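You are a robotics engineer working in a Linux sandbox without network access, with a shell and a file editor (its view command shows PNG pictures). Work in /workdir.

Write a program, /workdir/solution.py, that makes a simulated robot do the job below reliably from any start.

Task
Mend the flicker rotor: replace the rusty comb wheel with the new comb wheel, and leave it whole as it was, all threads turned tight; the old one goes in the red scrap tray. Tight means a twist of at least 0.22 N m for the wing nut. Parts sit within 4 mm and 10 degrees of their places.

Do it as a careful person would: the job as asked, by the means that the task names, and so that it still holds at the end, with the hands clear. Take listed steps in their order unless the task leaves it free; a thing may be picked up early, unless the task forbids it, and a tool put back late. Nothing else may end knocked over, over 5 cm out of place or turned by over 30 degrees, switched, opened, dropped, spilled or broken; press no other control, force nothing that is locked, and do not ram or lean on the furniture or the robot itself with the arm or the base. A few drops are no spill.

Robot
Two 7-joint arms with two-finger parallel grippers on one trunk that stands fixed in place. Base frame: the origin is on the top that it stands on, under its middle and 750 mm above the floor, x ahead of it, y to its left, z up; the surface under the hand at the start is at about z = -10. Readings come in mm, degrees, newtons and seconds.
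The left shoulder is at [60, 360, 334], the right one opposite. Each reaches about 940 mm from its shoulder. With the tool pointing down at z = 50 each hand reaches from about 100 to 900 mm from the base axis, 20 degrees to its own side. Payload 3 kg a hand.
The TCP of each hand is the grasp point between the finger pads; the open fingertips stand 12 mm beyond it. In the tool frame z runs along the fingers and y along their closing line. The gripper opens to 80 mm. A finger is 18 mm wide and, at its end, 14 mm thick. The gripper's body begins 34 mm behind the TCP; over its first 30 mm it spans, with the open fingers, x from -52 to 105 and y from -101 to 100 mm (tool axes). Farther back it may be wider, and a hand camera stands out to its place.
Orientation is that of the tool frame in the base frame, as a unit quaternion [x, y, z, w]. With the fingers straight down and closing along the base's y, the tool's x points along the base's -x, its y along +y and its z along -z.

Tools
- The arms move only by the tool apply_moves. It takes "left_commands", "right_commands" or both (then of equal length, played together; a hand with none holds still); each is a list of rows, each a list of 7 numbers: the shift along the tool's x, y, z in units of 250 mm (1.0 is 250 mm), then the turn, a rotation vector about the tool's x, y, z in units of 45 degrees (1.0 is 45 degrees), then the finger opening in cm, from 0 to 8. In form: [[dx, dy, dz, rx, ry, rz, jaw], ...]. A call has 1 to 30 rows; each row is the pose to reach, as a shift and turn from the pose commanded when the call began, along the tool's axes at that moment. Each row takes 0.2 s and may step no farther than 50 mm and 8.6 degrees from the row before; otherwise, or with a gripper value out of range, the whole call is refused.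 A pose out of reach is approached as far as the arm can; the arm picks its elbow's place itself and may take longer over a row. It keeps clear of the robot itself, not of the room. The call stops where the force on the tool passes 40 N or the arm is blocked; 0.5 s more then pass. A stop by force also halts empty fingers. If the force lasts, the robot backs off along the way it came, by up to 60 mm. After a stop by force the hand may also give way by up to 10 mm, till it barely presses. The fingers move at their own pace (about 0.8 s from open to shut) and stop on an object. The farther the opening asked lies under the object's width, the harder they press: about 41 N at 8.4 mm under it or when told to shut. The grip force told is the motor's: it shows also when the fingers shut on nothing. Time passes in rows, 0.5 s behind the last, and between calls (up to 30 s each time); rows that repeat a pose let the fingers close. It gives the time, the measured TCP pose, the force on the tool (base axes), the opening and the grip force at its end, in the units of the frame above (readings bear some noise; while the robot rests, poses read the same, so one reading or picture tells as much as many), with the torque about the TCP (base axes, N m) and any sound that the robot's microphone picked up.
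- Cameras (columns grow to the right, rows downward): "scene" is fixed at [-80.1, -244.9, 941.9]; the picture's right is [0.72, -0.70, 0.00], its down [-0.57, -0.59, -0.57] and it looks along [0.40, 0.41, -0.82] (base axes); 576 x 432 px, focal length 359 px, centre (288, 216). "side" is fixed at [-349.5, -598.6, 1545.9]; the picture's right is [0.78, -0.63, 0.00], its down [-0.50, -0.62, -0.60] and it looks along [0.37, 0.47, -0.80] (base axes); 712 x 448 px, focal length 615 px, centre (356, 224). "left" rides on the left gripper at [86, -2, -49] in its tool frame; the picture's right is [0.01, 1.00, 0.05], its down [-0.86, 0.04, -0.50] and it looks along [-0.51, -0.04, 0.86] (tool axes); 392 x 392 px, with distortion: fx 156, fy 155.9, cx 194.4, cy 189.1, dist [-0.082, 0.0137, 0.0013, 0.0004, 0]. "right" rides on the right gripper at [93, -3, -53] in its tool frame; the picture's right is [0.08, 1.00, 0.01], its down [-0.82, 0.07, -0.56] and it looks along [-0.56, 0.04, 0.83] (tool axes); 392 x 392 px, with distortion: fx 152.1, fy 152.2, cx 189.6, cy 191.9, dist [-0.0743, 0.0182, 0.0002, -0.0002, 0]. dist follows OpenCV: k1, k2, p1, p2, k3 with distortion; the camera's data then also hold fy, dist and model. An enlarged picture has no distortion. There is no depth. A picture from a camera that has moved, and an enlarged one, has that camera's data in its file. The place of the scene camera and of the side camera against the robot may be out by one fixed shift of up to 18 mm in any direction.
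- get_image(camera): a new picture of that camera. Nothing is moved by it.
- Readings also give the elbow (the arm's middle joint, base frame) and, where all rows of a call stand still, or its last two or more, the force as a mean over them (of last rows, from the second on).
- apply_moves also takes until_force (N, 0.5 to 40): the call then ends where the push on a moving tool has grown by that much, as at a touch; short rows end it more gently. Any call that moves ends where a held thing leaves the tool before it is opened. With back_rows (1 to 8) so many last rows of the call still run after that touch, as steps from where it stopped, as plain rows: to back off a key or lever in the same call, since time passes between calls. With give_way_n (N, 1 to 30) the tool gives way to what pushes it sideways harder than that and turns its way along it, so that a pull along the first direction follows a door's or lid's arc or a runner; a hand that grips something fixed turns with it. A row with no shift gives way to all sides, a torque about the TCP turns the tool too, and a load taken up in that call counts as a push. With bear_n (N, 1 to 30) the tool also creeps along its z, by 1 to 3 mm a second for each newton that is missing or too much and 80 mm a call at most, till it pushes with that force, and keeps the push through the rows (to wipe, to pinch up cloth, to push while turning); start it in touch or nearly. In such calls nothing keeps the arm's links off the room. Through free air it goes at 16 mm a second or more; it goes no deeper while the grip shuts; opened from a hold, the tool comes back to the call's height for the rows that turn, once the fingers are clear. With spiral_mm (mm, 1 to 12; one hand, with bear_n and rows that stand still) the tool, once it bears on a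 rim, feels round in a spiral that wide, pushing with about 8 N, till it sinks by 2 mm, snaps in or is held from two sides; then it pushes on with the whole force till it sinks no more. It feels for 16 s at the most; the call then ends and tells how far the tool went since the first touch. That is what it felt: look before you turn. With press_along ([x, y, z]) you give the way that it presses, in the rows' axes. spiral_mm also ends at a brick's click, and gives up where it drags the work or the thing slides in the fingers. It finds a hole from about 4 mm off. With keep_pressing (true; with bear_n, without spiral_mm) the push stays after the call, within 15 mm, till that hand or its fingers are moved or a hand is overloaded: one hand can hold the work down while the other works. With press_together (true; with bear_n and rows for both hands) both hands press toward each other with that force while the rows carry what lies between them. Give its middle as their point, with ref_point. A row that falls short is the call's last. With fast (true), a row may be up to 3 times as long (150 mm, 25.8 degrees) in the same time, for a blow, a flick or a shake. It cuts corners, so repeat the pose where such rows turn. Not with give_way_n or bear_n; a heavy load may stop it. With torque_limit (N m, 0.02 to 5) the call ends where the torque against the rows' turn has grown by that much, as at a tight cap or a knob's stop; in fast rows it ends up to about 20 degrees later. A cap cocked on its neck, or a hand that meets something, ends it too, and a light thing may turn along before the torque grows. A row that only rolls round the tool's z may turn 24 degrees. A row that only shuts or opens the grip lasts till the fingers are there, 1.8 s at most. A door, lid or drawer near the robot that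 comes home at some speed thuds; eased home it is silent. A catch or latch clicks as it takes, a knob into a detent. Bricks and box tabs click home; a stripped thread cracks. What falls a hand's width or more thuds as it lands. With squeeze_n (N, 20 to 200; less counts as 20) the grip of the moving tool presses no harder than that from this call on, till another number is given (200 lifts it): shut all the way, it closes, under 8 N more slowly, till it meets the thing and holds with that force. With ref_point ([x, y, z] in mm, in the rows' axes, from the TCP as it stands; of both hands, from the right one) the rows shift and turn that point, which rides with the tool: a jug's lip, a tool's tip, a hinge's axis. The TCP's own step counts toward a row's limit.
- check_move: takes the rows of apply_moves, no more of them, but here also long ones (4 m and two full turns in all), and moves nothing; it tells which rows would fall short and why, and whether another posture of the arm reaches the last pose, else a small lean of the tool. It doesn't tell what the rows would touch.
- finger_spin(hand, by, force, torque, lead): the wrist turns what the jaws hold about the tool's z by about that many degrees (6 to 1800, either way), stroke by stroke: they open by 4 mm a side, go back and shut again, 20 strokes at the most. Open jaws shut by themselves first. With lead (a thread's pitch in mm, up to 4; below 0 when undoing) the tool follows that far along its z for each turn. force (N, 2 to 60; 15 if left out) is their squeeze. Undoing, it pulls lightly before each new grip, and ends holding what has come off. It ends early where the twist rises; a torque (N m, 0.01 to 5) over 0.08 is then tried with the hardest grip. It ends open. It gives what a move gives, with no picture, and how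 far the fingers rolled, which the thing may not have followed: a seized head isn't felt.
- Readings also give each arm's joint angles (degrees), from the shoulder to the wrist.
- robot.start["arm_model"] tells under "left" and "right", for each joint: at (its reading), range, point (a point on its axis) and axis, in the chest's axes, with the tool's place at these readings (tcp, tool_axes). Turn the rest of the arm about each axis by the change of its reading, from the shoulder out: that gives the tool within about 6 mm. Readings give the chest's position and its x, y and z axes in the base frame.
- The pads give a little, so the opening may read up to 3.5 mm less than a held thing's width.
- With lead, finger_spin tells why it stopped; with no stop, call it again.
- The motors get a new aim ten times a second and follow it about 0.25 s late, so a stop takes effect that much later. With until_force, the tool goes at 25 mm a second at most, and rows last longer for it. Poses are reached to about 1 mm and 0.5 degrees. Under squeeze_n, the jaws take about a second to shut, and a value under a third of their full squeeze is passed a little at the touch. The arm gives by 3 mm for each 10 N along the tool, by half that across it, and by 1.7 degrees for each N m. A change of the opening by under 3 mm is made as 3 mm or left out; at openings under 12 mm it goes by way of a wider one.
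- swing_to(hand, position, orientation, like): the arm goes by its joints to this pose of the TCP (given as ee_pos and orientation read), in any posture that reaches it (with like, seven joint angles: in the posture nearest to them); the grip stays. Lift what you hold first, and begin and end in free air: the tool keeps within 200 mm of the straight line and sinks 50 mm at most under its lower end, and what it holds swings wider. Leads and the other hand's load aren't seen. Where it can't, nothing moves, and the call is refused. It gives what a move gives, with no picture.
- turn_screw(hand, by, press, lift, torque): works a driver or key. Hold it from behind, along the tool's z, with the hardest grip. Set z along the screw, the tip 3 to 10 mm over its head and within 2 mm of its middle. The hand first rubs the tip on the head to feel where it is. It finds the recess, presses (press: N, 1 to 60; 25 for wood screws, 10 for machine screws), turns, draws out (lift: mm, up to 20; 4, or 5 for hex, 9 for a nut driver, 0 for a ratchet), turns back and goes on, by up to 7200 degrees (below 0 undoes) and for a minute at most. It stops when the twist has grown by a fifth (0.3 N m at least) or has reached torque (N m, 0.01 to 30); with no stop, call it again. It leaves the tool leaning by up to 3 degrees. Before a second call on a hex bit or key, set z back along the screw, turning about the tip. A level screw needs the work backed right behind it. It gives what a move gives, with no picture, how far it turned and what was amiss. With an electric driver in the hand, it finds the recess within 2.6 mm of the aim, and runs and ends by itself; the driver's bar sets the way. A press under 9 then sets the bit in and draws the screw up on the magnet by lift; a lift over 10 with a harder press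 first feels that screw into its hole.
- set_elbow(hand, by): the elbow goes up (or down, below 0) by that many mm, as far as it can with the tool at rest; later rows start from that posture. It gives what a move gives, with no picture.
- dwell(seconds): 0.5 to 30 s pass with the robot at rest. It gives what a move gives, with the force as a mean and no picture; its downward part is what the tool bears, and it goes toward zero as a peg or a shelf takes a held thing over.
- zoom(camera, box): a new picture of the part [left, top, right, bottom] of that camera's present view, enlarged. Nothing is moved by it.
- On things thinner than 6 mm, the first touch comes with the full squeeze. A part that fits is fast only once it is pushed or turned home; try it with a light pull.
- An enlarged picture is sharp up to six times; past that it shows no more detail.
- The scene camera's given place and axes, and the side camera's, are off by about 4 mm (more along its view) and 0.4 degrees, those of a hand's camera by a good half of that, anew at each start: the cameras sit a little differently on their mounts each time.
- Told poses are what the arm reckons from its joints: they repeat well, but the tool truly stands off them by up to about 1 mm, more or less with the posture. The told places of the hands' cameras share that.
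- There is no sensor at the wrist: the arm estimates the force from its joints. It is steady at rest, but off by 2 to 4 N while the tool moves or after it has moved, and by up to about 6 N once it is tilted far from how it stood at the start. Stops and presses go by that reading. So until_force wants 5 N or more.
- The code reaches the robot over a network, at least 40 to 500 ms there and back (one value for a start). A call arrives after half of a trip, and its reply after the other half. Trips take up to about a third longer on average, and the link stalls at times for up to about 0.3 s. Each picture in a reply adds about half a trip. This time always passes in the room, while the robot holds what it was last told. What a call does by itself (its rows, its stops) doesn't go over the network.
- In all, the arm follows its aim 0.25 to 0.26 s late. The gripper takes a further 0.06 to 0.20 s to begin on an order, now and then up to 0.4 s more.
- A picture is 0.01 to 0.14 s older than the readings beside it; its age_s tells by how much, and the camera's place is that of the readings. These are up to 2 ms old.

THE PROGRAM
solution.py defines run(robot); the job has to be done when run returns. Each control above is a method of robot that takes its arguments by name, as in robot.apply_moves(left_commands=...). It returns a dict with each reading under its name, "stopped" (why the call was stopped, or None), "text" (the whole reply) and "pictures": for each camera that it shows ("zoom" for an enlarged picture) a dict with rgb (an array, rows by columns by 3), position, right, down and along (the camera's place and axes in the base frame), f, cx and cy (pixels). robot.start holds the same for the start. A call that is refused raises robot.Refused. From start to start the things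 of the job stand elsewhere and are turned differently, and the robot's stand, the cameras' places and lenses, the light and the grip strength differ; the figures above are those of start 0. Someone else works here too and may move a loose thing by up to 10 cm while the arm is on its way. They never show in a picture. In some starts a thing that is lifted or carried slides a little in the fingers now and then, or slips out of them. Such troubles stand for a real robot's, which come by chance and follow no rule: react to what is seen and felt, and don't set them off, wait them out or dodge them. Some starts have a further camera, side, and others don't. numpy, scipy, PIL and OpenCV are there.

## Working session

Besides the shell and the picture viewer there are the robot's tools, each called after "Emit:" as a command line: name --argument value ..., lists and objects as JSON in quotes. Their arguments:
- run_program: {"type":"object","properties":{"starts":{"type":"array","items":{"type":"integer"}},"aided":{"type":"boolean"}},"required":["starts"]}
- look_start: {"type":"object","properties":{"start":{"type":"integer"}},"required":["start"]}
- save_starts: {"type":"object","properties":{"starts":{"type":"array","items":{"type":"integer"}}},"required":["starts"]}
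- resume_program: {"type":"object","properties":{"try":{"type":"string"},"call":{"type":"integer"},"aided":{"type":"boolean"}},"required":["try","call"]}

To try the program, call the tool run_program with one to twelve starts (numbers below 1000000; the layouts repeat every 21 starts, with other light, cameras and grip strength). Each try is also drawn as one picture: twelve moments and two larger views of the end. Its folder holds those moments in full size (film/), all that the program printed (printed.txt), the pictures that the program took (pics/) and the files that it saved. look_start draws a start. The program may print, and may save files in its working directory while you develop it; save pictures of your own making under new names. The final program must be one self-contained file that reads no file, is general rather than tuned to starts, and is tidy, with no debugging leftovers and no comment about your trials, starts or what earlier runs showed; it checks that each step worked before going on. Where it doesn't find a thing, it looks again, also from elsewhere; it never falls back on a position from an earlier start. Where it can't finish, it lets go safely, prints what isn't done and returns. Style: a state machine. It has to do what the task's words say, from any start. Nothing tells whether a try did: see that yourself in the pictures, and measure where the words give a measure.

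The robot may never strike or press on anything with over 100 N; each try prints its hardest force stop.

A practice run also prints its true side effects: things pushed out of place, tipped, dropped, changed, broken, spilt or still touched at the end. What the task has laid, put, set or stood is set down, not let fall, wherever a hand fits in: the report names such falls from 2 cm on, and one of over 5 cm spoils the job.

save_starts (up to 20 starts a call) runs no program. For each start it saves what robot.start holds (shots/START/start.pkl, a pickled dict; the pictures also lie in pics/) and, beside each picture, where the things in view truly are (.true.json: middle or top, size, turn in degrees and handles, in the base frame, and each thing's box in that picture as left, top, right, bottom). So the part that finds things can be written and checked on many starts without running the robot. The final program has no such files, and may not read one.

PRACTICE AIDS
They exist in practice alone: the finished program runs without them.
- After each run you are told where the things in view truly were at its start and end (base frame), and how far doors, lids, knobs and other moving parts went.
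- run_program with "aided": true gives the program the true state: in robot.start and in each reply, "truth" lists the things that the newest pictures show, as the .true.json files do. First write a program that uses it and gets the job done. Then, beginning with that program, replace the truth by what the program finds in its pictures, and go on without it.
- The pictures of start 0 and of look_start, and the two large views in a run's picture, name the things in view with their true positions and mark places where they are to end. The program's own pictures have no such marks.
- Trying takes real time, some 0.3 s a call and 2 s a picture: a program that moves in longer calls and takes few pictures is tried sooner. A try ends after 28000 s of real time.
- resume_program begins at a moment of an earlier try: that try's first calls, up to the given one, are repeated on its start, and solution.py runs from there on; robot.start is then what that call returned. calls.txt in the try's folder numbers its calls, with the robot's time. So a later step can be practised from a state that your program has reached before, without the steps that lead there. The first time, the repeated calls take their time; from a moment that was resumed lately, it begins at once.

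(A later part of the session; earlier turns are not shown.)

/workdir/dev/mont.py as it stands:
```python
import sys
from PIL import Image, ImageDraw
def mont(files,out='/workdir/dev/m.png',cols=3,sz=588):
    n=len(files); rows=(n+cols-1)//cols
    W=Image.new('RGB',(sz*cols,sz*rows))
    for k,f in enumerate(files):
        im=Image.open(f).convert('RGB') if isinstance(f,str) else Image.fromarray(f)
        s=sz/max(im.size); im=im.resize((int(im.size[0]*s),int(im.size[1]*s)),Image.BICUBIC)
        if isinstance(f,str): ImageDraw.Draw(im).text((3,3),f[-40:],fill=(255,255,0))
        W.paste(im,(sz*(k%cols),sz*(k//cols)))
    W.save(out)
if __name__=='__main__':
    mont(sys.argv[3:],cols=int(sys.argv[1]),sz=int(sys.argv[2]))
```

Emit:
run_program --starts '[57,58,59,60,61,62,63,64,65,66,67,68]'

```text
start 57: the program ran to its end; ended at 672 s after 402 calls; force stops 0; side effects: none; picture: runs/050_start57/film.png
truly, at the start (base frame, mm): comb wheel middle [274.0, -15.0, 58.0], turned -101.0 degrees; comb wheel middle [255.0, 259.0, -2.0], turned 115.0 degrees; brass spacer middle [274.0, -15.0, 99.0], turned -101.0 degrees; comb wheel middle [274.0, -15.0, 113.0], turned -101.0 degrees; end disc middle [274.0, -15.0, 124.0], turned -101.0 degrees; wing nut middle [274.0, -15.0, 139.0], turned 109.0 degrees; rusty comb wheel middle [274.0, -15.0, 85.0], turned -101.0 degrees; red scrap tray inside top [190.0, -218.0, -6.0], turned -106.0 degrees; leaflet middle [529.0, 59.0, 120.0], turned -109.0 degrees
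truly, at the end (base frame, mm): comb wheel middle [274.0, -15.0, 57.0], turned -102.0 degrees; comb wheel middle [274.0, -15.0, 85.0], turned 75.0 degrees; brass spacer middle [274.0, -16.0, 99.0], turned -115.0 degrees; comb wheel middle [274.0, -15.0, 112.0], turned -106.0 degrees; end disc middle [273.0, -16.0, 123.0], turned -119.0 degrees; wing nut middle [274.0, -15.0, 137.0], turned 137.0 degrees; rusty comb wheel middle [191.0, -216.0, 2.0], turned -176.0 degrees; red scrap tray inside top [190.0, -218.0, -6.0], turned -106.0 degrees; red scrap tray middle [190.0, -218.0, 5.0], turned -106.0 degrees
The rotor is mended, its nut tightened with 0.91 N m; the rusty wheel is in the tray.

start 58: the program ran to its end; ended at 636 s after 412 calls; force stops 0; side effects: none; picture: runs/050_start58/film.png
truly, at the start (base frame, mm): comb wheel middle [281.0, 82.0, 64.0], turned -93.0 degrees; comb wheel middle [359.0, 341.0, 5.0], turned 75.0 degrees; brass spacer middle [281.0, 82.0, 106.0], turned -93.0 degrees; comb wheel middle [281.0, 82.0, 120.0], turned -93.0 degrees; end disc middle [281.0, 82.0, 131.0], turned -93.0 degrees; wing nut middle [281.0, 82.0, 146.0], turned 113.0 degrees; rusty comb wheel middle [281.0, 82.0, 92.0], turned -93.0 degrees; red scrap tray inside top [340.0, -173.0, 1.0], turned -87.0 degrees; leaflet middle [560.0, 22.0, 140.0], turned -94.0 degrees; red scrap tray middle [340.0, -173.0, 11.0], turned -87.0 degrees; flicker case middle [555.0, 610.0, 101.0], turned -100.0 degrees
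truly, at the end (base frame, mm): comb wheel middle [281.0, 82.0, 64.0], turned -95.0 degrees; comb wheel middle [281.0, 82.0, 92.0], turned 85.0 degrees; brass spacer middle [281.0, 82.0, 105.0], turned -102.0 degrees; comb wheel middle [281.0, 82.0, 119.0], turned -98.0 degrees; end disc middle [281.0, 82.0, 130.0], turned -121.0 degrees; wing nut middle [281.0, 82.0, 144.0], turned 151.0 degrees; rusty comb wheel middle [340.0, -173.0, 8.0], turned -63.0 degrees; red scrap tray inside top [340.0, -173.0, 1.0], turned -87.0 degrees; red scrap tray middle [340.0, -173.0, 11.0], turned -87.0 degrees; leaflet middle [560.0, 22.0, 140.0], turned -94.0 degrees
The rotor is mended, its nut tightened with 0.89 N m; the rusty wheel is in the tray.

start 59: the program ran to its end; ended at 692 s after 427 calls; force stops 0; side effects: none; picture: runs/050_start59/film.png
truly, at the start (base frame, mm): comb wheel middle [239.0, 99.0, 56.0], turned -85.0 degrees; comb wheel middle [334.0, 104.0, 0.0], turned 79.0 degrees; brass spacer middle [239.0, 99.0, 95.0], turned -85.0 degrees; comb wheel middle [239.0, 99.0, 108.0], turned -85.0 degrees; end disc middle [239.0, 99.0, 118.0], turned -85.0 degrees; wing nut middle [239.0, 99.0, 133.0], turned -173.0 degrees; rusty comb wheel middle [239.0, 99.0, 82.0], turned -85.0 degrees; red scrap tray inside top [216.0, -128.0, -3.0], turned -70.0 degrees; leaflet middle [530.0, 134.0, 118.0], turned -90.0 degrees
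truly, at the end (base frame, mm): comb wheel middle [239.0, 99.0, 56.0], turned -87.0 degrees; comb wheel middle [239.0, 99.0, 82.0], turned 90.0 degrees; brass spacer middle [238.0, 99.0, 94.0], turned -97.0 degrees; comb wheel middle [239.0, 99.0, 107.0], turned -92.0 degrees; end disc middle [239.0, 99.0, 117.0], turned -126.0 degrees; wing nut middle [239.0, 99.0, 130.0], turned 177.0 degrees; rusty comb wheel middle [218.0, -126.0, 4.0], turned -101.0 degrees; red scrap tray inside top [216.0, -128.0, -3.0], turned -70.0 degrees; red scrap tray middle [216.0, -128.0, 7.0], turned -70.0 degrees
The rotor is mended, its nut tightened with 0.82 N m; the rusty wheel is in the tray.

start 60: the program ran to its end; ended at 839 s after 474 calls; force stops 0; side effects: none; picture: runs/050_start60/film.png
truly, at the start (base frame, mm): comb wheel middle [309.0, 103.0, 58.0], turned -88.0 degrees; comb wheel middle [261.0, 204.0, 0.0], turned 154.0 degrees; brass spacer middle [309.0, 103.0, 98.0], turned -88.0 degrees; comb wheel middle [309.0, 103.0, 112.0], turned -88.0 degrees; end disc middle [309.0, 103.0, 122.0], turned -88.0 degrees; wing nut middle [309.0, 103.0, 137.0], turned 84.0 degrees; rusty comb wheel middle [309.0, 103.0, 85.0], turned -88.0 degrees; red scrap tray inside top [183.0, -133.0, -4.0], turned -88.0 degrees; leaflet middle [550.0, 195.0, 122.0], turned -72.0 degrees; flicker case middle [560.0, 616.0, 99.0], turned -33.0 degrees
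truly, at the end (base frame, mm): comb wheel middle [309.0, 103.0, 58.0], turned -89.0 degrees; comb wheel middle [309.0, 103.0, 84.0], turned -92.0 degrees; brass spacer middle [309.0, 102.0, 98.0], turned -102.0 degrees; comb wheel middle [309.0, 103.0, 111.0], turned -94.0 degrees; end disc middle [310.0, 103.0, 122.0], turned -115.0 degrees; wing nut middle [309.0, 103.0, 135.0], turned -179.0 degrees; rusty comb wheel middle [184.0, -132.0, 4.0], turned -56.0 degrees; red scrap tray inside top [183.0, -133.0, -4.0], turned -88.0 degrees; red scrap tray middle [183.0, -133.0, 7.0], turned -88.0 degrees
Setback in step PUT_ON with the new wheel: the new wheel does not go on.
The rotor is mended, its nut tightened with 0.83 N m; the rusty wheel is in the tray.

start 61: the program ran to its end; ended at 640 s after 426 calls; force stops 0; side effects: none; picture: runs/050_start61/film.png
truly, at the start (base frame, mm): comb wheel middle [341.0, 55.0, 63.0], turned -82.0 degrees; comb wheel middle [300.0, 203.0, 3.0], turned -155.0 degrees; brass spacer middle [341.0, 55.0, 104.0], turned -82.0 degrees; comb wheel middle [341.0, 55.0, 118.0], turned -82.0 degrees; end disc middle [341.0, 55.0, 129.0], turned -82.0 degrees; wing nut middle [341.0, 55.0, 143.0], turned -82.0 degrees; rusty comb wheel middle [341.0, 55.0, 91.0], turned -82.0 degrees; red scrap tray inside top [262.0, -192.0, -1.0], turned -114.0 degrees; leaflet middle [598.0, 98.0, 120.0], turned -78.0 degrees
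truly, at the end (base frame, mm): comb wheel middle [341.0, 55.0, 63.0], turned -85.0 degrees; comb wheel middle [341.0, 55.0, 90.0], turned -176.0 degrees; comb wheel middle [341.0, 55.0, 118.0], turned -88.0 degrees; end disc middle [341.0, 54.0, 129.0], turned -99.0 degrees; wing nut middle [341.0, 55.0, 143.0], turned 132.0 degrees; rusty comb wheel middle [265.0, -192.0, 7.0], turned -67.0 degrees; red scrap tray inside top [262.0, -192.0, -1.0], turned -114.0 degrees; red scrap tray middle [262.0, -192.0, 11.0], turned -114.0 degrees
The rotor is mended, its nut tightened with 0.83 N m; the rusty wheel is in the tray.

start 62: the program ran to its end; ended at 669 s after 443 calls; force stops 0; side effects: none; picture: runs/050_start62/film.png
truly, at the start (base frame, mm): comb wheel middle [335.0, 44.0, 64.0], turned -103.0 degrees; comb wheel middle [320.0, 241.0, 7.0], turned -4.0 degrees; brass spacer middle [335.0, 44.0, 104.0], turned -103.0 degrees; comb wheel middle [335.0, 44.0, 117.0], turned -103.0 degrees; end disc middle [335.0, 44.0, 128.0], turned -103.0 degrees; wing nut middle [335.0, 44.0, 142.0], turned 87.0 degrees; rusty comb wheel middle [335.0, 44.0, 91.0], turned -103.0 degrees; red scrap tray inside top [430.0, -270.0, 4.0], turned -64.0 degrees; leaflet middle [619.0, 97.0, 136.0], turned -98.0 degrees; flicker case middle [700.0, 450.0, 105.0], turned -112.0 degrees
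truly, at the end (base frame, mm): comb wheel middle [335.0, 44.0, 64.0], turned -104.0 degrees; comb wheel middle [335.0, 44.0, 90.0], turned -14.0 degrees; brass spacer middle [335.0, 44.0, 103.0], turned -102.0 degrees; comb wheel middle [335.0, 44.0, 117.0], turned 71.0 degrees; end disc middle [335.0, 44.0, 127.0], turned -122.0 degrees; wing nut middle [335.0, 44.0, 140.0], turned 162.0 degrees; rusty comb wheel middle [428.0, -269.0, 11.0], turned -118.0 degrees; red scrap tray inside top [430.0, -270.0, 4.0], turned -64.0 degrees; red scrap tray middle [430.0, -270.0, 15.0], turned -64.0 degrees; leaflet middle [619.0, 97.0, 136.0], turned -98.0 degrees
Setback in step PICK_UP with the new wheel: the new wheel is not where it was.
The rotor is mended, its nut tightened with 0.96 N m; the rusty wheel is in the tray.

start 63: the program ran to its end; ended at 726 s after 420 calls; force stops 0; side effects: none; picture: runs/050_start63/film.png
truly, at the start (base frame, mm): comb wheel middle [299.0, 188.0, 55.0], turned -87.0 degrees; brass spacer middle [299.0, 188.0, 69.0], turned -87.0 degrees; comb wheel middle [331.0, 344.0, -2.0], turned 99.0 degrees; brass spacer middle [299.0, 188.0, 96.0], turned -87.0 degrees; comb wheel middle [299.0, 188.0, 109.0], turned -87.0 degrees; end disc middle [299.0, 188.0, 119.0], turned -87.0 degrees; wing nut middle [299.0, 188.0, 134.0], turned 78.0 degrees; rusty comb wheel middle [299.0, 188.0, 82.0], turned -87.0 degrees; red scrap tray inside top [197.0, -105.0, -5.0], turned -113.0 degrees; leaflet middle [553.0, 273.0, 117.0], turned -83.0 degrees; flicker case middle [571.0, 692.0, 98.0], turned -98.0 degrees
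truly, at the end (base frame, mm): comb wheel middle [299.0, 188.0, 55.0], turned -89.0 degrees; brass spacer middle [299.0, 188.0, 69.0], turned -89.0 degrees; comb wheel middle [299.0, 188.0, 82.0], turned 88.0 degrees; brass spacer middle [299.0, 186.0, 95.0], turned -94.0 degrees; comb wheel middle [299.0, 188.0, 108.0], turned -94.0 degrees; end disc middle [298.0, 187.0, 119.0], turned -114.0 degrees; wing nut middle [299.0, 188.0, 132.0], turned -93.0 degrees; rusty comb wheel middle [197.0, -104.0, 2.0], turned -88.0 degrees; red scrap tray inside top [197.0, -105.0, -5.0], turned -113.0 degrees; red scrap tray middle [197.0, -105.0, 7.0], turned -113.0 degrees
The rotor is mended, its nut tightened with 0.78 N m; the rusty wheel is in the tray.

start 64: the program ran to its end; ended at 680 s after 416 calls; force stops 0; side effects: none; picture: runs/050_start64/film.png
truly, at the start (base frame, mm): comb wheel middle [364.0, 128.0, 62.0], turned -96.0 degrees; comb wheel middle [385.0, 320.0, 5.0], turned -135.0 degrees; comb wheel middle [364.0, 128.0, 116.0], turned -96.0 degrees; end disc middle [364.0, 128.0, 127.0], turned -96.0 degrees; wing nut middle [364.0, 128.0, 140.0], turned 108.0 degrees; rusty comb wheel middle [364.0, 128.0, 89.0], turned -96.0 degrees; red scrap tray inside top [259.0, -215.0, 1.0], turned -93.0 degrees; leaflet middle [625.0, 108.0, 129.0], turned -95.0 degrees
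truly, at the end (base frame, mm): comb wheel middle [364.0, 128.0, 62.0], turned -97.0 degrees; comb wheel middle [364.0, 128.0, 89.0], turned -99.0 degrees; comb wheel middle [364.0, 128.0, 115.0], turned -102.0 degrees; end disc middle [364.0, 128.0, 126.0], turned -109.0 degrees; wing nut middle [364.0, 128.0, 139.0], turned -148.0 degrees; rusty comb wheel middle [257.0, -215.0, 9.0], turned -112.0 degrees; red scrap tray inside top [259.0, -215.0, 1.0], turned -93.0 degrees; red scrap tray middle [259.0, -215.0, 12.0], turned -93.0 degrees
Setback in step PARK with the top wheel: the fingers are empty.
The rotor is mended, its nut tightened with 0.91 N m; the rusty wheel is in the tray.

start 65: the program ran to its end; ended at 665 s after 462 calls; force stops 0; side effects: none; picture: runs/050_start65/film.png
truly, at the start (base frame, mm): comb wheel middle [315.0, 137.0, 61.0], turned -84.0 degrees; comb wheel middle [217.0, 222.0, 2.0], turned 147.0 degrees; comb wheel middle [315.0, 137.0, 116.0], turned -84.0 degrees; end disc middle [315.0, 137.0, 126.0], turned -84.0 degrees; wing nut middle [315.0, 137.0, 140.0], turned -84.0 degrees; rusty comb wheel middle [315.0, 137.0, 88.0], turned -84.0 degrees; red scrap tray inside top [402.0, -202.0, -2.0], turned -118.0 degrees; red scrap tray middle [402.0, -202.0, 9.0], turned -118.0 degrees; leaflet middle [538.0, 188.0, 117.0], turned -87.0 degrees
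truly, at the end (base frame, mm): comb wheel middle [315.0, 137.0, 61.0], turned -86.0 degrees; comb wheel middle [315.0, 137.0, 88.0], turned -178.0 degrees; comb wheel middle [315.0, 137.0, 115.0], turned -89.0 degrees; end disc middle [315.0, 137.0, 126.0], turned -104.0 degrees; wing nut middle [315.0, 137.0, 140.0], turned 154.0 degrees; rusty comb wheel middle [400.0, -203.0, 6.0], turned -83.0 degrees; red scrap tray inside top [402.0, -202.0, -2.0], turned -118.0 degrees; red scrap tray middle [402.0, -202.0, 9.0], turned -118.0 degrees
Setback in step PICK_UP with the top wheel: the top wheel is not where it was.
The rotor is mended, its nut tightened with 0.79 N m; the rusty wheel is in the tray.

start 66: the program ran to its end; ended at 714 s after 418 calls; force stops 0; side effects: none; picture: runs/050_start66/film.png
truly, at the start (base frame, mm): comb wheel middle [227.0, 55.0, 54.0], turned -95.0 degrees; comb wheel middle [186.0, 197.0, -2.0], turned 11.0 degrees; comb wheel middle [227.0, 55.0, 107.0], turned -95.0 degrees; end disc middle [227.0, 55.0, 117.0], turned -95.0 degrees; wing nut middle [227.0, 55.0, 131.0], turned -95.0 degrees; rusty comb wheel middle [227.0, 55.0, 81.0], turned -95.0 degrees; red scrap tray inside top [294.0, -257.0, -6.0], turned -82.0 degrees; leaflet middle [527.0, 88.0, 126.0], turned -95.0 degrees
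truly, at the end (base frame, mm): comb wheel middle [227.0, 55.0, 54.0], turned -96.0 degrees; comb wheel middle [227.0, 55.0, 81.0], turned 81.0 degrees; comb wheel middle [227.0, 55.0, 107.0], turned -101.0 degrees; end disc middle [227.0, 54.0, 117.0], turned -97.0 degrees; wing nut middle [227.0, 55.0, 130.0], turned -132.0 degrees; rusty comb wheel middle [296.0, -256.0, 2.0], turned -141.0 degrees; red scrap tray inside top [294.0, -257.0, -6.0], turned -82.0 degrees; red scrap tray middle [294.0, -257.0, 4.0], turned -82.0 degrees
The rotor is mended, its nut tightened with 0.88 N m; the rusty wheel is in the tray.

start 67: the program ran to its end; ended at 726 s after 452 calls; force stops 0; side effects: none; picture: runs/050_start67/film.png
truly, at the start (base frame, mm): comb wheel middle [354.0, 39.0, 67.0], turned -98.0 degrees; comb wheel middle [189.0, 219.0, 7.0], turned 62.0 degrees; comb wheel middle [354.0, 39.0, 123.0], turned -98.0 degrees; end disc middle [354.0, 39.0, 134.0], turned -98.0 degrees; wing nut middle [354.0, 39.0, 148.0], turned 98.0 degrees; rusty comb wheel middle [354.0, 39.0, 95.0], turned -98.0 degrees; red scrap tray inside top [218.0, -228.0, 3.0], turned -105.0 degrees; flicker case middle [706.0, 492.0, 107.0], turned -41.0 degrees; leaflet middle [538.0, 45.0, 127.0], turned -92.0 degrees
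truly, at the end (base frame, mm): comb wheel middle [353.0, 39.0, 67.0], turned -101.0 degrees; comb wheel middle [353.0, 39.0, 94.0], turned 80.0 degrees; comb wheel middle [354.0, 39.0, 122.0], turned -103.0 degrees; end disc middle [353.0, 39.0, 133.0], turned -130.0 degrees; wing nut middle [354.0, 39.0, 147.0], turned 173.0 degrees; rusty comb wheel middle [221.0, -228.0, 11.0], turned -158.0 degrees; red scrap tray inside top [218.0, -228.0, 3.0], turned -105.0 degrees; red scrap tray middle [218.0, -228.0, 13.0], turned -105.0 degrees
The rotor is mended, its nut tightened with 0.81 N m; the rusty wheel is in the tray.

start 68: the program ran to its end; ended at 622 s after 421 calls; force stops 0; side effects: none; picture: runs/050_start68/film.png
truly, at the start (base frame, mm): comb wheel middle [335.0, -36.0, 58.0], turned -95.0 degrees; comb wheel middle [221.0, 105.0, 0.0], turned 52.0 degrees; brass spacer middle [335.0, -36.0, 100.0], turned -95.0 degrees; comb wheel middle [335.0, -36.0, 113.0], turned -95.0 degrees; end disc middle [335.0, -36.0, 124.0], turned -95.0 degrees; wing nut middle [335.0, -36.0, 138.0], turned 166.0 degrees; rusty comb wheel middle [335.0, -36.0, 86.0], turned -95.0 degrees; red scrap tray inside top [245.0, -247.0, -4.0], turned -124.0 degrees; leaflet middle [571.0, -40.0, 133.0], turned -82.0 degrees; flicker case middle [621.0, 443.0, 99.0], turned -33.0 degrees
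truly, at the end (base frame, mm): comb wheel middle [335.0, -36.0, 58.0], turned -98.0 degrees; comb wheel middle [335.0, -36.0, 85.0], turned 82.0 degrees; comb wheel middle [335.0, -36.0, 113.0], turned -101.0 degrees; end disc middle [334.0, -36.0, 123.0], turned -132.0 degrees; wing nut middle [335.0, -36.0, 137.0], turned 57.0 degrees; rusty comb wheel middle [245.0, -252.0, 4.0], turned -171.0 degrees; red scrap tray inside top [245.0, -247.0, -4.0], turned -124.0 degrees; red scrap tray middle [245.0, -247.0, 7.0], turned -124.0 degrees; leaflet middle [571.0, -40.0, 133.0], turned -82.0 degrees
The rotor is mended, its nut tightened with 0.92 N m; the rusty wheel is in the tray.
```

```bash
cd /workdir/dev && python3 - <<'EOF'
import json,glob
from mont import mont
def pics(run): return sorted((f for f in glob.glob(f'/workdir/runs/{run}/pics/*.png') if '/000_' not in f),key=lambda f:int(f.split('/')[-1].split('_')[0]))
a,b=pics('050_start60'),pics('050_start64')
print(len(a),len(b))
mont(a[28:36]+b[19:27],cols=4,sz=330)
EOF
```

```text
50 54
```

View /workdir/dev/m.png

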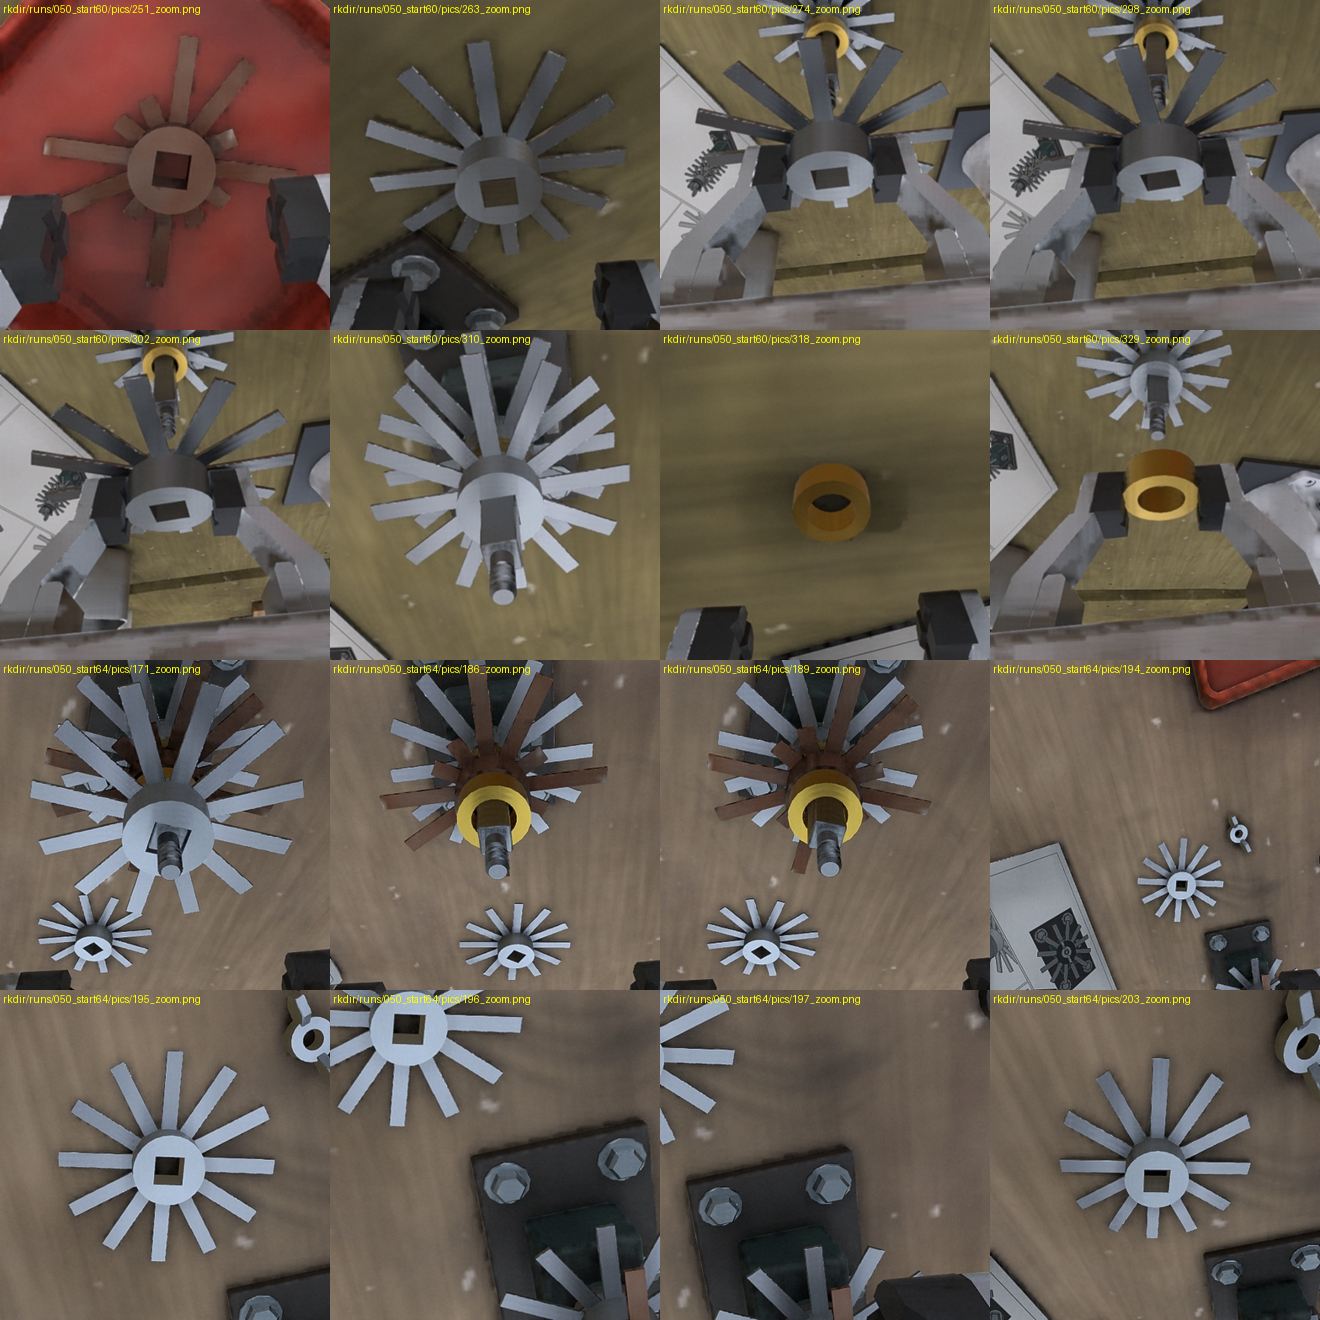

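Emit:
run_program --starts '[69,70,71,72,73,74,75,76,77]'

```text
start 69: the program ran to its end; ended at 804 s after 487 calls; force stops 0; side effects: none; picture: runs/051_start69/film.png
truly, at the start (base frame, mm): comb wheel middle [316.0, -33.0, 59.0], turned -76.0 degrees; comb wheel middle [243.0, 166.0, -1.0], turned -13.0 degrees; brass spacer middle [316.0, -33.0, 100.0], turned -76.0 degrees; comb wheel middle [316.0, -33.0, 114.0], turned -76.0 degrees; end disc middle [316.0, -33.0, 125.0], turned -76.0 degrees; wing nut middle [316.0, -33.0, 139.0], turned -76.0 degrees; rusty comb wheel middle [316.0, -33.0, 86.0], turned -76.0 degrees; red scrap tray inside top [336.0, -367.0, -4.0], turned -98.0 degrees; leaflet middle [579.0, 7.0, 114.0], turned -89.0 degrees
truly, at the end (base frame, mm): comb wheel middle [316.0, -34.0, 59.0], turned -78.0 degrees; comb wheel middle [316.0, -33.0, 86.0], turned 11.0 degrees; comb wheel middle [316.0, -34.0, 114.0], turned -78.0 degrees; end disc middle [317.0, -34.0, 125.0], turned -107.0 degrees; wing nut middle [316.0, -33.0, 139.0], turned 65.0 degrees; rusty comb wheel middle [338.0, -369.0, 4.0], turned -120.0 degrees; red scrap tray inside top [336.0, -367.0, -4.0], turned -98.0 degrees; red scrap tray middle [336.0, -367.0, 7.0], turned -98.0 degrees
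The rotor is mended, its nut tightened with 0.90 N m; the rusty wheel is in the tray.

start 70: the program ran to its end; ended at 772 s after 561 calls; force stops 0; side effects: none; picture: runs/051_start70/film.png
truly, at the start (base frame, mm): comb wheel middle [233.0, 149.0, 65.0], turned -81.0 degrees; brass spacer middle [233.0, 149.0, 79.0], turned -81.0 degrees; comb wheel middle [77.0, 209.0, 5.0], turned -132.0 degrees; comb wheel middle [233.0, 149.0, 121.0], turned -81.0 degrees; end disc middle [233.0, 149.0, 132.0], turned -81.0 degrees; wing nut middle [233.0, 149.0, 147.0], turned -37.0 degrees; rusty comb wheel middle [233.0, 149.0, 93.0], turned -81.0 degrees; red scrap tray inside top [208.0, -135.0, 1.0], turned -78.0 degrees; flicker case middle [396.0, 681.0, 108.0], turned -53.0 degrees; leaflet middle [448.0, 189.0, 136.0], turned -92.0 degrees
truly, at the end (base frame, mm): comb wheel middle [234.0, 149.0, 65.0], turned -83.0 degrees; brass spacer middle [234.0, 149.0, 79.0], turned -83.0 degrees; comb wheel middle [233.0, 149.0, 92.0], turned -175.0 degrees; comb wheel middle [233.0, 149.0, 120.0], turned -86.0 degrees; end disc middle [234.0, 149.0, 131.0], turned -96.0 degrees; wing nut middle [233.0, 149.0, 145.0], turned 163.0 degrees; rusty comb wheel middle [209.0, -136.0, 9.0], turned -96.0 degrees; red scrap tray inside top [208.0, -135.0, 1.0], turned -78.0 degrees; red scrap tray middle [208.0, -135.0, 12.0], turned -78.0 degrees; leaflet middle [448.0, 189.0, 136.0], turned -92.0 degrees
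The rotor is mended, its nut tightened with 0.77 N m; the rusty wheel is in the tray.

start 71: the program ran to its end; ended at 785 s after 568 calls; force stops 0; side effects: none; picture: runs/051_start71/film.png
truly, at the start (base frame, mm): comb wheel middle [341.0, 170.0, 54.0], turned -95.0 degrees; brass spacer middle [341.0, 170.0, 67.0], turned -95.0 degrees; comb wheel middle [224.0, 179.0, -2.0], turned 103.0 degrees; brass spacer middle [341.0, 170.0, 93.0], turned -95.0 degrees; comb wheel middle [341.0, 170.0, 106.0], turned -95.0 degrees; end disc middle [341.0, 170.0, 116.0], turned -95.0 degrees; wing nut middle [341.0, 170.0, 129.0], turned -95.0 degrees; rusty comb wheel middle [341.0, 170.0, 80.0], turned -95.0 degrees; red scrap tray inside top [311.0, -169.0, -6.0], turned -129.0 degrees; flicker case middle [655.0, 638.0, 91.0], turned -73.0 degrees; leaflet middle [547.0, 186.0, 130.0], turned -101.0 degrees
truly, at the end (base frame, mm): comb wheel middle [341.0, 170.0, 54.0], turned -96.0 degrees; comb wheel middle [341.0, 169.0, 80.0], turned 82.0 degrees; brass spacer middle [341.0, 170.0, 93.0], turned -101.0 degrees; comb wheel middle [341.0, 170.0, 105.0], turned -101.0 degrees; end disc middle [342.0, 169.0, 116.0], turned -173.0 degrees; wing nut middle [341.0, 170.0, 129.0], turned -164.0 degrees; rusty comb wheel middle [312.0, -169.0, 2.0], turned -110.0 degrees; red scrap tray inside top [311.0, -169.0, -6.0], turned -129.0 degrees; red scrap tray middle [311.0, -169.0, 5.0], turned -129.0 degrees
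Setback in step PARK with the upper spacer: the fingers are empty.
Setback in step PICK_UP with the upper spacer: the fingers are empty.
Setback in step PICK_UP with the end disc: the fingers are empty.
Setback in step PICK_UP with the end disc: the end disc is not where it was.
The rotor is mended, its nut tightened with 0.78 N m; the rusty wheel is in the tray.

start 72: the program ran to its end; ended at 888 s after 535 calls; force stops 0; side effects: none; picture: runs/051_start72/film.png
truly, at the start (base frame, mm): comb wheel middle [306.0, 44.0, 54.0], turned -102.0 degrees; comb wheel middle [342.0, 294.0, -2.0], turned 1.0 degrees; comb wheel middle [306.0, 44.0, 106.0], turned -102.0 degrees; end disc middle [306.0, 44.0, 117.0], turned -102.0 degrees; wing nut middle [306.0, 44.0, 130.0], turned 110.0 degrees; rusty comb wheel middle [306.0, 44.0, 80.0], turned -102.0 degrees; red scrap tray inside top [191.0, -149.0, -5.0], turned -90.0 degrees; flicker case middle [673.0, 452.0, 97.0], turned -105.0 degrees; leaflet middle [574.0, 91.0, 114.0], turned -111.0 degrees
truly, at the end (base frame, mm): comb wheel middle [306.0, 44.0, 54.0], turned -103.0 degrees; comb wheel middle [307.0, 44.0, 80.0], turned -13.0 degrees; comb wheel middle [306.0, 44.0, 106.0], turned -108.0 degrees; end disc middle [306.0, 44.0, 116.0], turned -115.0 degrees; wing nut middle [306.0, 44.0, 129.0], turned -139.0 degrees; rusty comb wheel middle [188.0, -147.0, 2.0], turned -71.0 degrees; red scrap tray inside top [191.0, -149.0, -5.0], turned -90.0 degrees; red scrap tray middle [191.0, -149.0, 6.0], turned -90.0 degrees
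Setback in step PARK with the wing nut: the fingers are empty.
Setback in step PICK_UP with the wing nut: the wing nut lies badly.
Setback in step PICK_UP with the wing nut: the wing nut lies badly.
Setback in step PICK_UP with the wing nut: the wing nut lies badly.
The rotor is mended, its nut tightened with 0.86 N m; the rusty wheel is in the tray.

start 73: the program ran to its end; ended at 671 s after 485 calls; force stops 0; side effects: none; picture: runs/051_start73/film.png
truly, at the start (base frame, mm): comb wheel middle [315.0, -46.0, 60.0], turned -92.0 degrees; comb wheel middle [336.0, 236.0, 5.0], turned -103.0 degrees; brass spacer middle [315.0, -46.0, 99.0], turned -92.0 degrees; comb wheel middle [315.0, -46.0, 112.0], turned -92.0 degrees; end disc middle [315.0, -46.0, 122.0], turned -92.0 degrees; wing nut middle [315.0, -46.0, 136.0], turned 5.0 degrees; rusty comb wheel middle [315.0, -46.0, 86.0], turned -92.0 degrees; red scrap tray inside top [270.0, -299.0, 1.0], turned -48.0 degrees; leaflet middle [547.0, -145.0, 129.0], turned -94.0 degrees; red scrap tray middle [270.0, -299.0, 12.0], turned -48.0 degrees
truly, at the end (base frame, mm): comb wheel middle [315.0, -46.0, 60.0], turned -94.0 degrees; comb wheel middle [315.0, -46.0, 86.0], turned -97.0 degrees; brass spacer middle [315.0, -46.0, 99.0], turned -122.0 degrees; comb wheel middle [315.0, -46.0, 111.0], turned -9.0 degrees; end disc middle [314.0, -46.0, 121.0], turned -48.0 degrees; wing nut middle [315.0, -46.0, 134.0], turned -135.0 degrees; rusty comb wheel middle [271.0, -300.0, 9.0], turned 177.0 degrees; red scrap tray inside top [270.0, -299.0, 1.0], turned -48.0 degrees; red scrap tray middle [270.0, -299.0, 12.0], turned -48.0 degrees; leaflet middle [547.0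, -145.0, 129.0], turned -94.0 degrees
The rotor is mended, its nut tightened with 0.84 N m; the rusty wheel is in the tray.

start 74: the program ran to its end; ended at 772 s after 425 calls; force stops 0; side effects: none; picture: runs/051_start74/film.png
truly, at the start (base frame, mm): comb wheel middle [298.0, 179.0, 64.0], turned -87.0 degrees; comb wheel middle [312.0, 292.0, 6.0], turned -104.0 degrees; comb wheel middle [298.0, 179.0, 118.0], turned -87.0 degrees; end disc middle [298.0, 179.0, 129.0], turned -87.0 degrees; wing nut middle [298.0, 179.0, 143.0], turned -69.0 degrees; rusty comb wheel middle [298.0, 179.0, 91.0], turned -87.0 degrees; red scrap tray inside top [259.0, -202.0, 2.0], turned -130.0 degrees; flicker case middle [505.0, 688.0, 107.0], turned -128.0 degrees; leaflet middle [541.0, 162.0, 131.0], turned -88.0 degrees
truly, at the end (base frame, mm): comb wheel middle [298.0, 179.0, 64.0], turned -88.0 degrees; comb wheel middle [298.0, 179.0, 91.0], turned -90.0 degrees; comb wheel middle [298.0, 179.0, 117.0], turned -93.0 degrees; end disc middle [297.0, 179.0, 128.0], turned -109.0 degrees; wing nut middle [298.0, 179.0, 141.0], turned -150.0 degrees; rusty comb wheel middle [260.0, -204.0, 10.0], turned -102.0 degrees; red scrap tray inside top [259.0, -202.0, 2.0], turned -130.0 degrees; red scrap tray middle [259.0, -202.0, 13.0], turned -130.0 degrees
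The rotor is mended, its nut tightened with 0.95 N m; the rusty wheel is in the tray.

start 75: the program ran to its end; ended at 616 s after 426 calls; force stops 0; side effects: none; picture: runs/051_start75/film.png
truly, at the start (base frame, mm): comb wheel middle [305.0, 127.0, 57.0], turned -80.0 degrees; comb wheel middle [227.0, 234.0, 0.0], turned 50.0 degrees; comb wheel middle [305.0, 127.0, 111.0], turned -80.0 degrees; end disc middle [305.0, 127.0, 122.0], turned -80.0 degrees; wing nut middle [305.0, 127.0, 137.0], turned 163.0 degrees; rusty comb wheel middle [305.0, 127.0, 84.0], turned -80.0 degrees; red scrap tray inside top [488.0, -220.0, -4.0], turned -63.0 degrees; red scrap tray middle [488.0, -220.0, 8.0], turned -63.0 degrees; leaflet middle [582.0, 169.0, 129.0], turned -81.0 degrees; flicker case middle [477.0, 683.0, 96.0], turned -79.0 degrees
truly, at the end (base frame, mm): comb wheel middle [305.0, 127.0, 57.0], turned -81.0 degrees; comb wheel middle [305.0, 127.0, 84.0], turned 98.0 degrees; comb wheel middle [305.0, 127.0, 110.0], turned -86.0 degrees; end disc middle [305.0, 127.0, 121.0], turned -127.0 degrees; wing nut middle [305.0, 127.0, 134.0], turned -53.0 degrees; rusty comb wheel middle [489.0, -220.0, 4.0], turned -111.0 degrees; red scrap tray inside top [488.0, -220.0, -4.0], turned -63.0 degrees; red scrap tray middle [488.0, -220.0, 8.0], turned -63.0 degrees; leaflet middle [582.0, 169.0, 129.0], turned -81.0 degrees
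The rotor is mended, its nut tightened with 0.95 N m; the rusty wheel is in the tray.

start 76: the program ran to its end; ended at 748 s after 468 calls; force stops 0; side effects: none; picture: runs/051_start76/film.png
truly, at the start (base frame, mm): comb wheel middle [295.0, 120.0, 60.0], turned -86.0 degrees; brass spacer middle [295.0, 120.0, 73.0], turned -86.0 degrees; comb wheel middle [346.0, 226.0, 4.0], turned 97.0 degrees; brass spacer middle [295.0, 120.0, 99.0], turned -86.0 degrees; comb wheel middle [295.0, 120.0, 112.0], turned -86.0 degrees; end disc middle [295.0, 120.0, 122.0], turned -86.0 degrees; wing nut middle [295.0, 120.0, 135.0], turned -86.0 degrees; rusty comb wheel middle [295.0, 120.0, 86.0], turned -86.0 degrees; red scrap tray inside top [271.0, -226.0, 1.0], turned -103.0 degrees; leaflet middle [574.0, 127.0, 133.0], turned -89.0 degrees; red scrap tray middle [271.0, -226.0, 11.0], turned -103.0 degrees; flicker case middle [520.0, 695.0, 108.0], turned -69.0 degrees
truly, at the end (base frame, mm): comb wheel middle [295.0, 120.0, 60.0], turned -87.0 degrees; brass spacer middle [295.0, 120.0, 73.0], turned -87.0 degrees; comb wheel middle [295.0, 120.0, 86.0], turned 90.0 degrees; brass spacer middle [295.0, 120.0, 99.0], turned -92.0 degrees; comb wheel middle [295.0, 120.0, 112.0], turned -93.0 degrees; end disc middle [295.0, 120.0, 122.0], turned -114.0 degrees; wing nut middle [295.0, 120.0, 135.0], turned -178.0 degrees; rusty comb wheel middle [273.0, -224.0, 8.0], turned -161.0 degrees; red scrap tray inside top [271.0, -226.0, 1.0], turned -103.0 degrees; red scrap tray middle [271.0, -226.0, 11.0], turned -103.0 degrees
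The rotor is mended, its nut tightened with 0.84 N m; the rusty wheel is in the tray.

start 77: the program ran to its end; ended at 635 s after 405 calls; force stops 0; side effects: none; picture: runs/051_start77/film.png
truly, at the start (base frame, mm): comb wheel middle [360.0, 110.0, 59.0], turned -96.0 degrees; brass spacer middle [360.0, 110.0, 73.0], turned -96.0 degrees; comb wheel middle [219.0, 144.0, 2.0], turned 96.0 degrees; brass spacer middle [360.0, 110.0, 100.0], turned -96.0 degrees; comb wheel middle [360.0, 110.0, 113.0], turned -96.0 degrees; end disc middle [360.0, 110.0, 123.0], turned -96.0 degrees; wing nut middle [360.0, 110.0, 137.0], turned -96.0 degrees; rusty comb wheel middle [360.0, 110.0, 86.0], turned -96.0 degrees; red scrap tray inside top [251.0, -186.0, -2.0], turned -51.0 degrees; leaflet middle [636.0, 80.0, 117.0], turned -105.0 degrees; flicker case middle [704.0, 630.0, 92.0], turned -71.0 degrees; red scrap tray middle [251.0, -186.0, 10.0], turned -51.0 degrees
truly, at the end (base frame, mm): comb wheel middle [360.0, 110.0, 59.0], turned -97.0 degrees; comb wheel middle [360.0, 110.0, 86.0], turned 81.0 degrees; brass spacer middle [360.0, 111.0, 99.0], turned -102.0 degrees; comb wheel middle [360.0, 110.0, 113.0], turned -102.0 degrees; end disc middle [360.0, 110.0, 123.0], turned -115.0 degrees; wing nut middle [360.0, 110.0, 136.0], turned 110.0 degrees; rusty comb wheel middle [251.0, -184.0, 6.0], turned -110.0 degrees; red scrap tray inside top [251.0, -186.0, -2.0], turned -51.0 degrees; red scrap tray middle [251.0, -186.0, 10.0], turned -51.0 degrees
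The rotor is mended, its nut tightened with 0.79 N m; the rusty wheel is in the tray.
```

```bash
cd /workdir/dev && python3 - <<'EOF'
import glob
from mont import mont
def pics(run): return sorted((f for f in glob.glob(f'/workdir/runs/{run}/pics/*.png') if '/000_' not in f),key=lambda f:int(f.split('/')[-1].split('_')[0]))
a,b=pics('051_start71'),pics('051_start72')
mont(a[25:39]+a[-3:-2]+b[16:30]+b[-3:-2],cols=6,sz=240)
EOF
cd /workdir; md5sum solution.py runs/050_start57/solution.py runs/051_start77/solution.py; grep -nEi "#.*(trial|earlier run|start [0-9]|debug)|truth|open\(" solution.py; grep -c "print(" solution.py
```

```text
0e7a4e56325138d8e53667bd1d59bd5a  solution.py
0e7a4e56325138d8e53667bd1d59bd5a  runs/050_start57/solution.py
0e7a4e56325138d8e53667bd1d59bd5a  runs/051_start77/solution.py
3
```

View /workdir/dev/m.png

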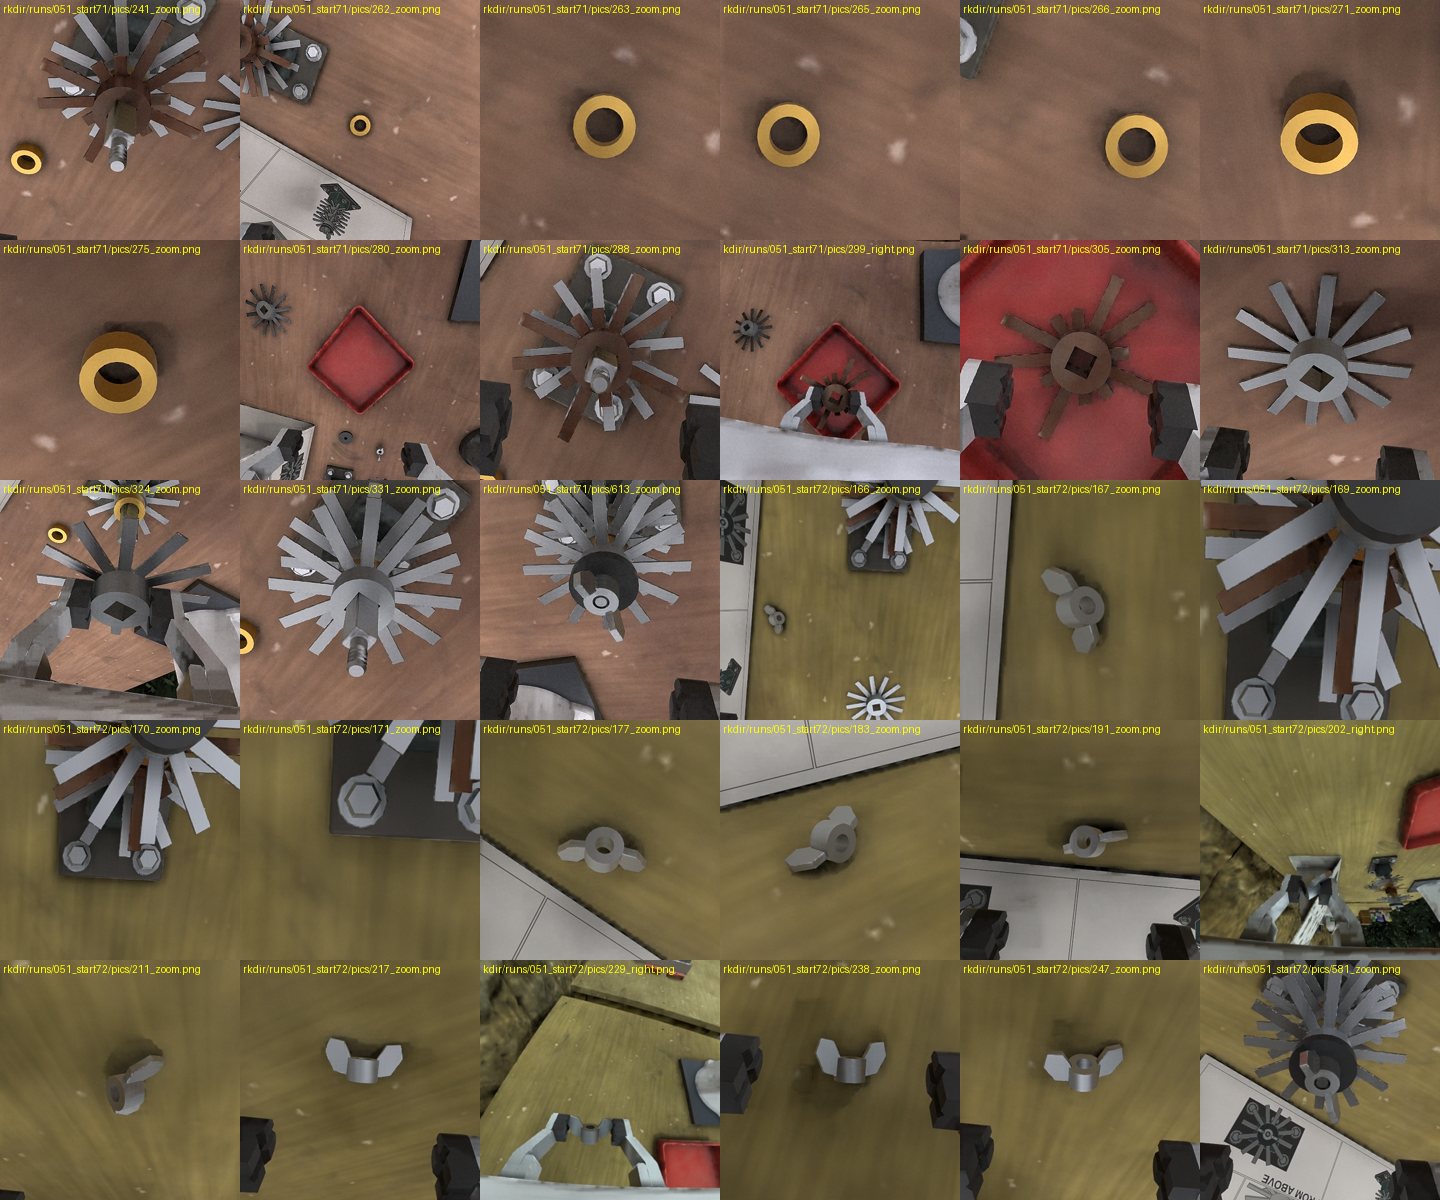

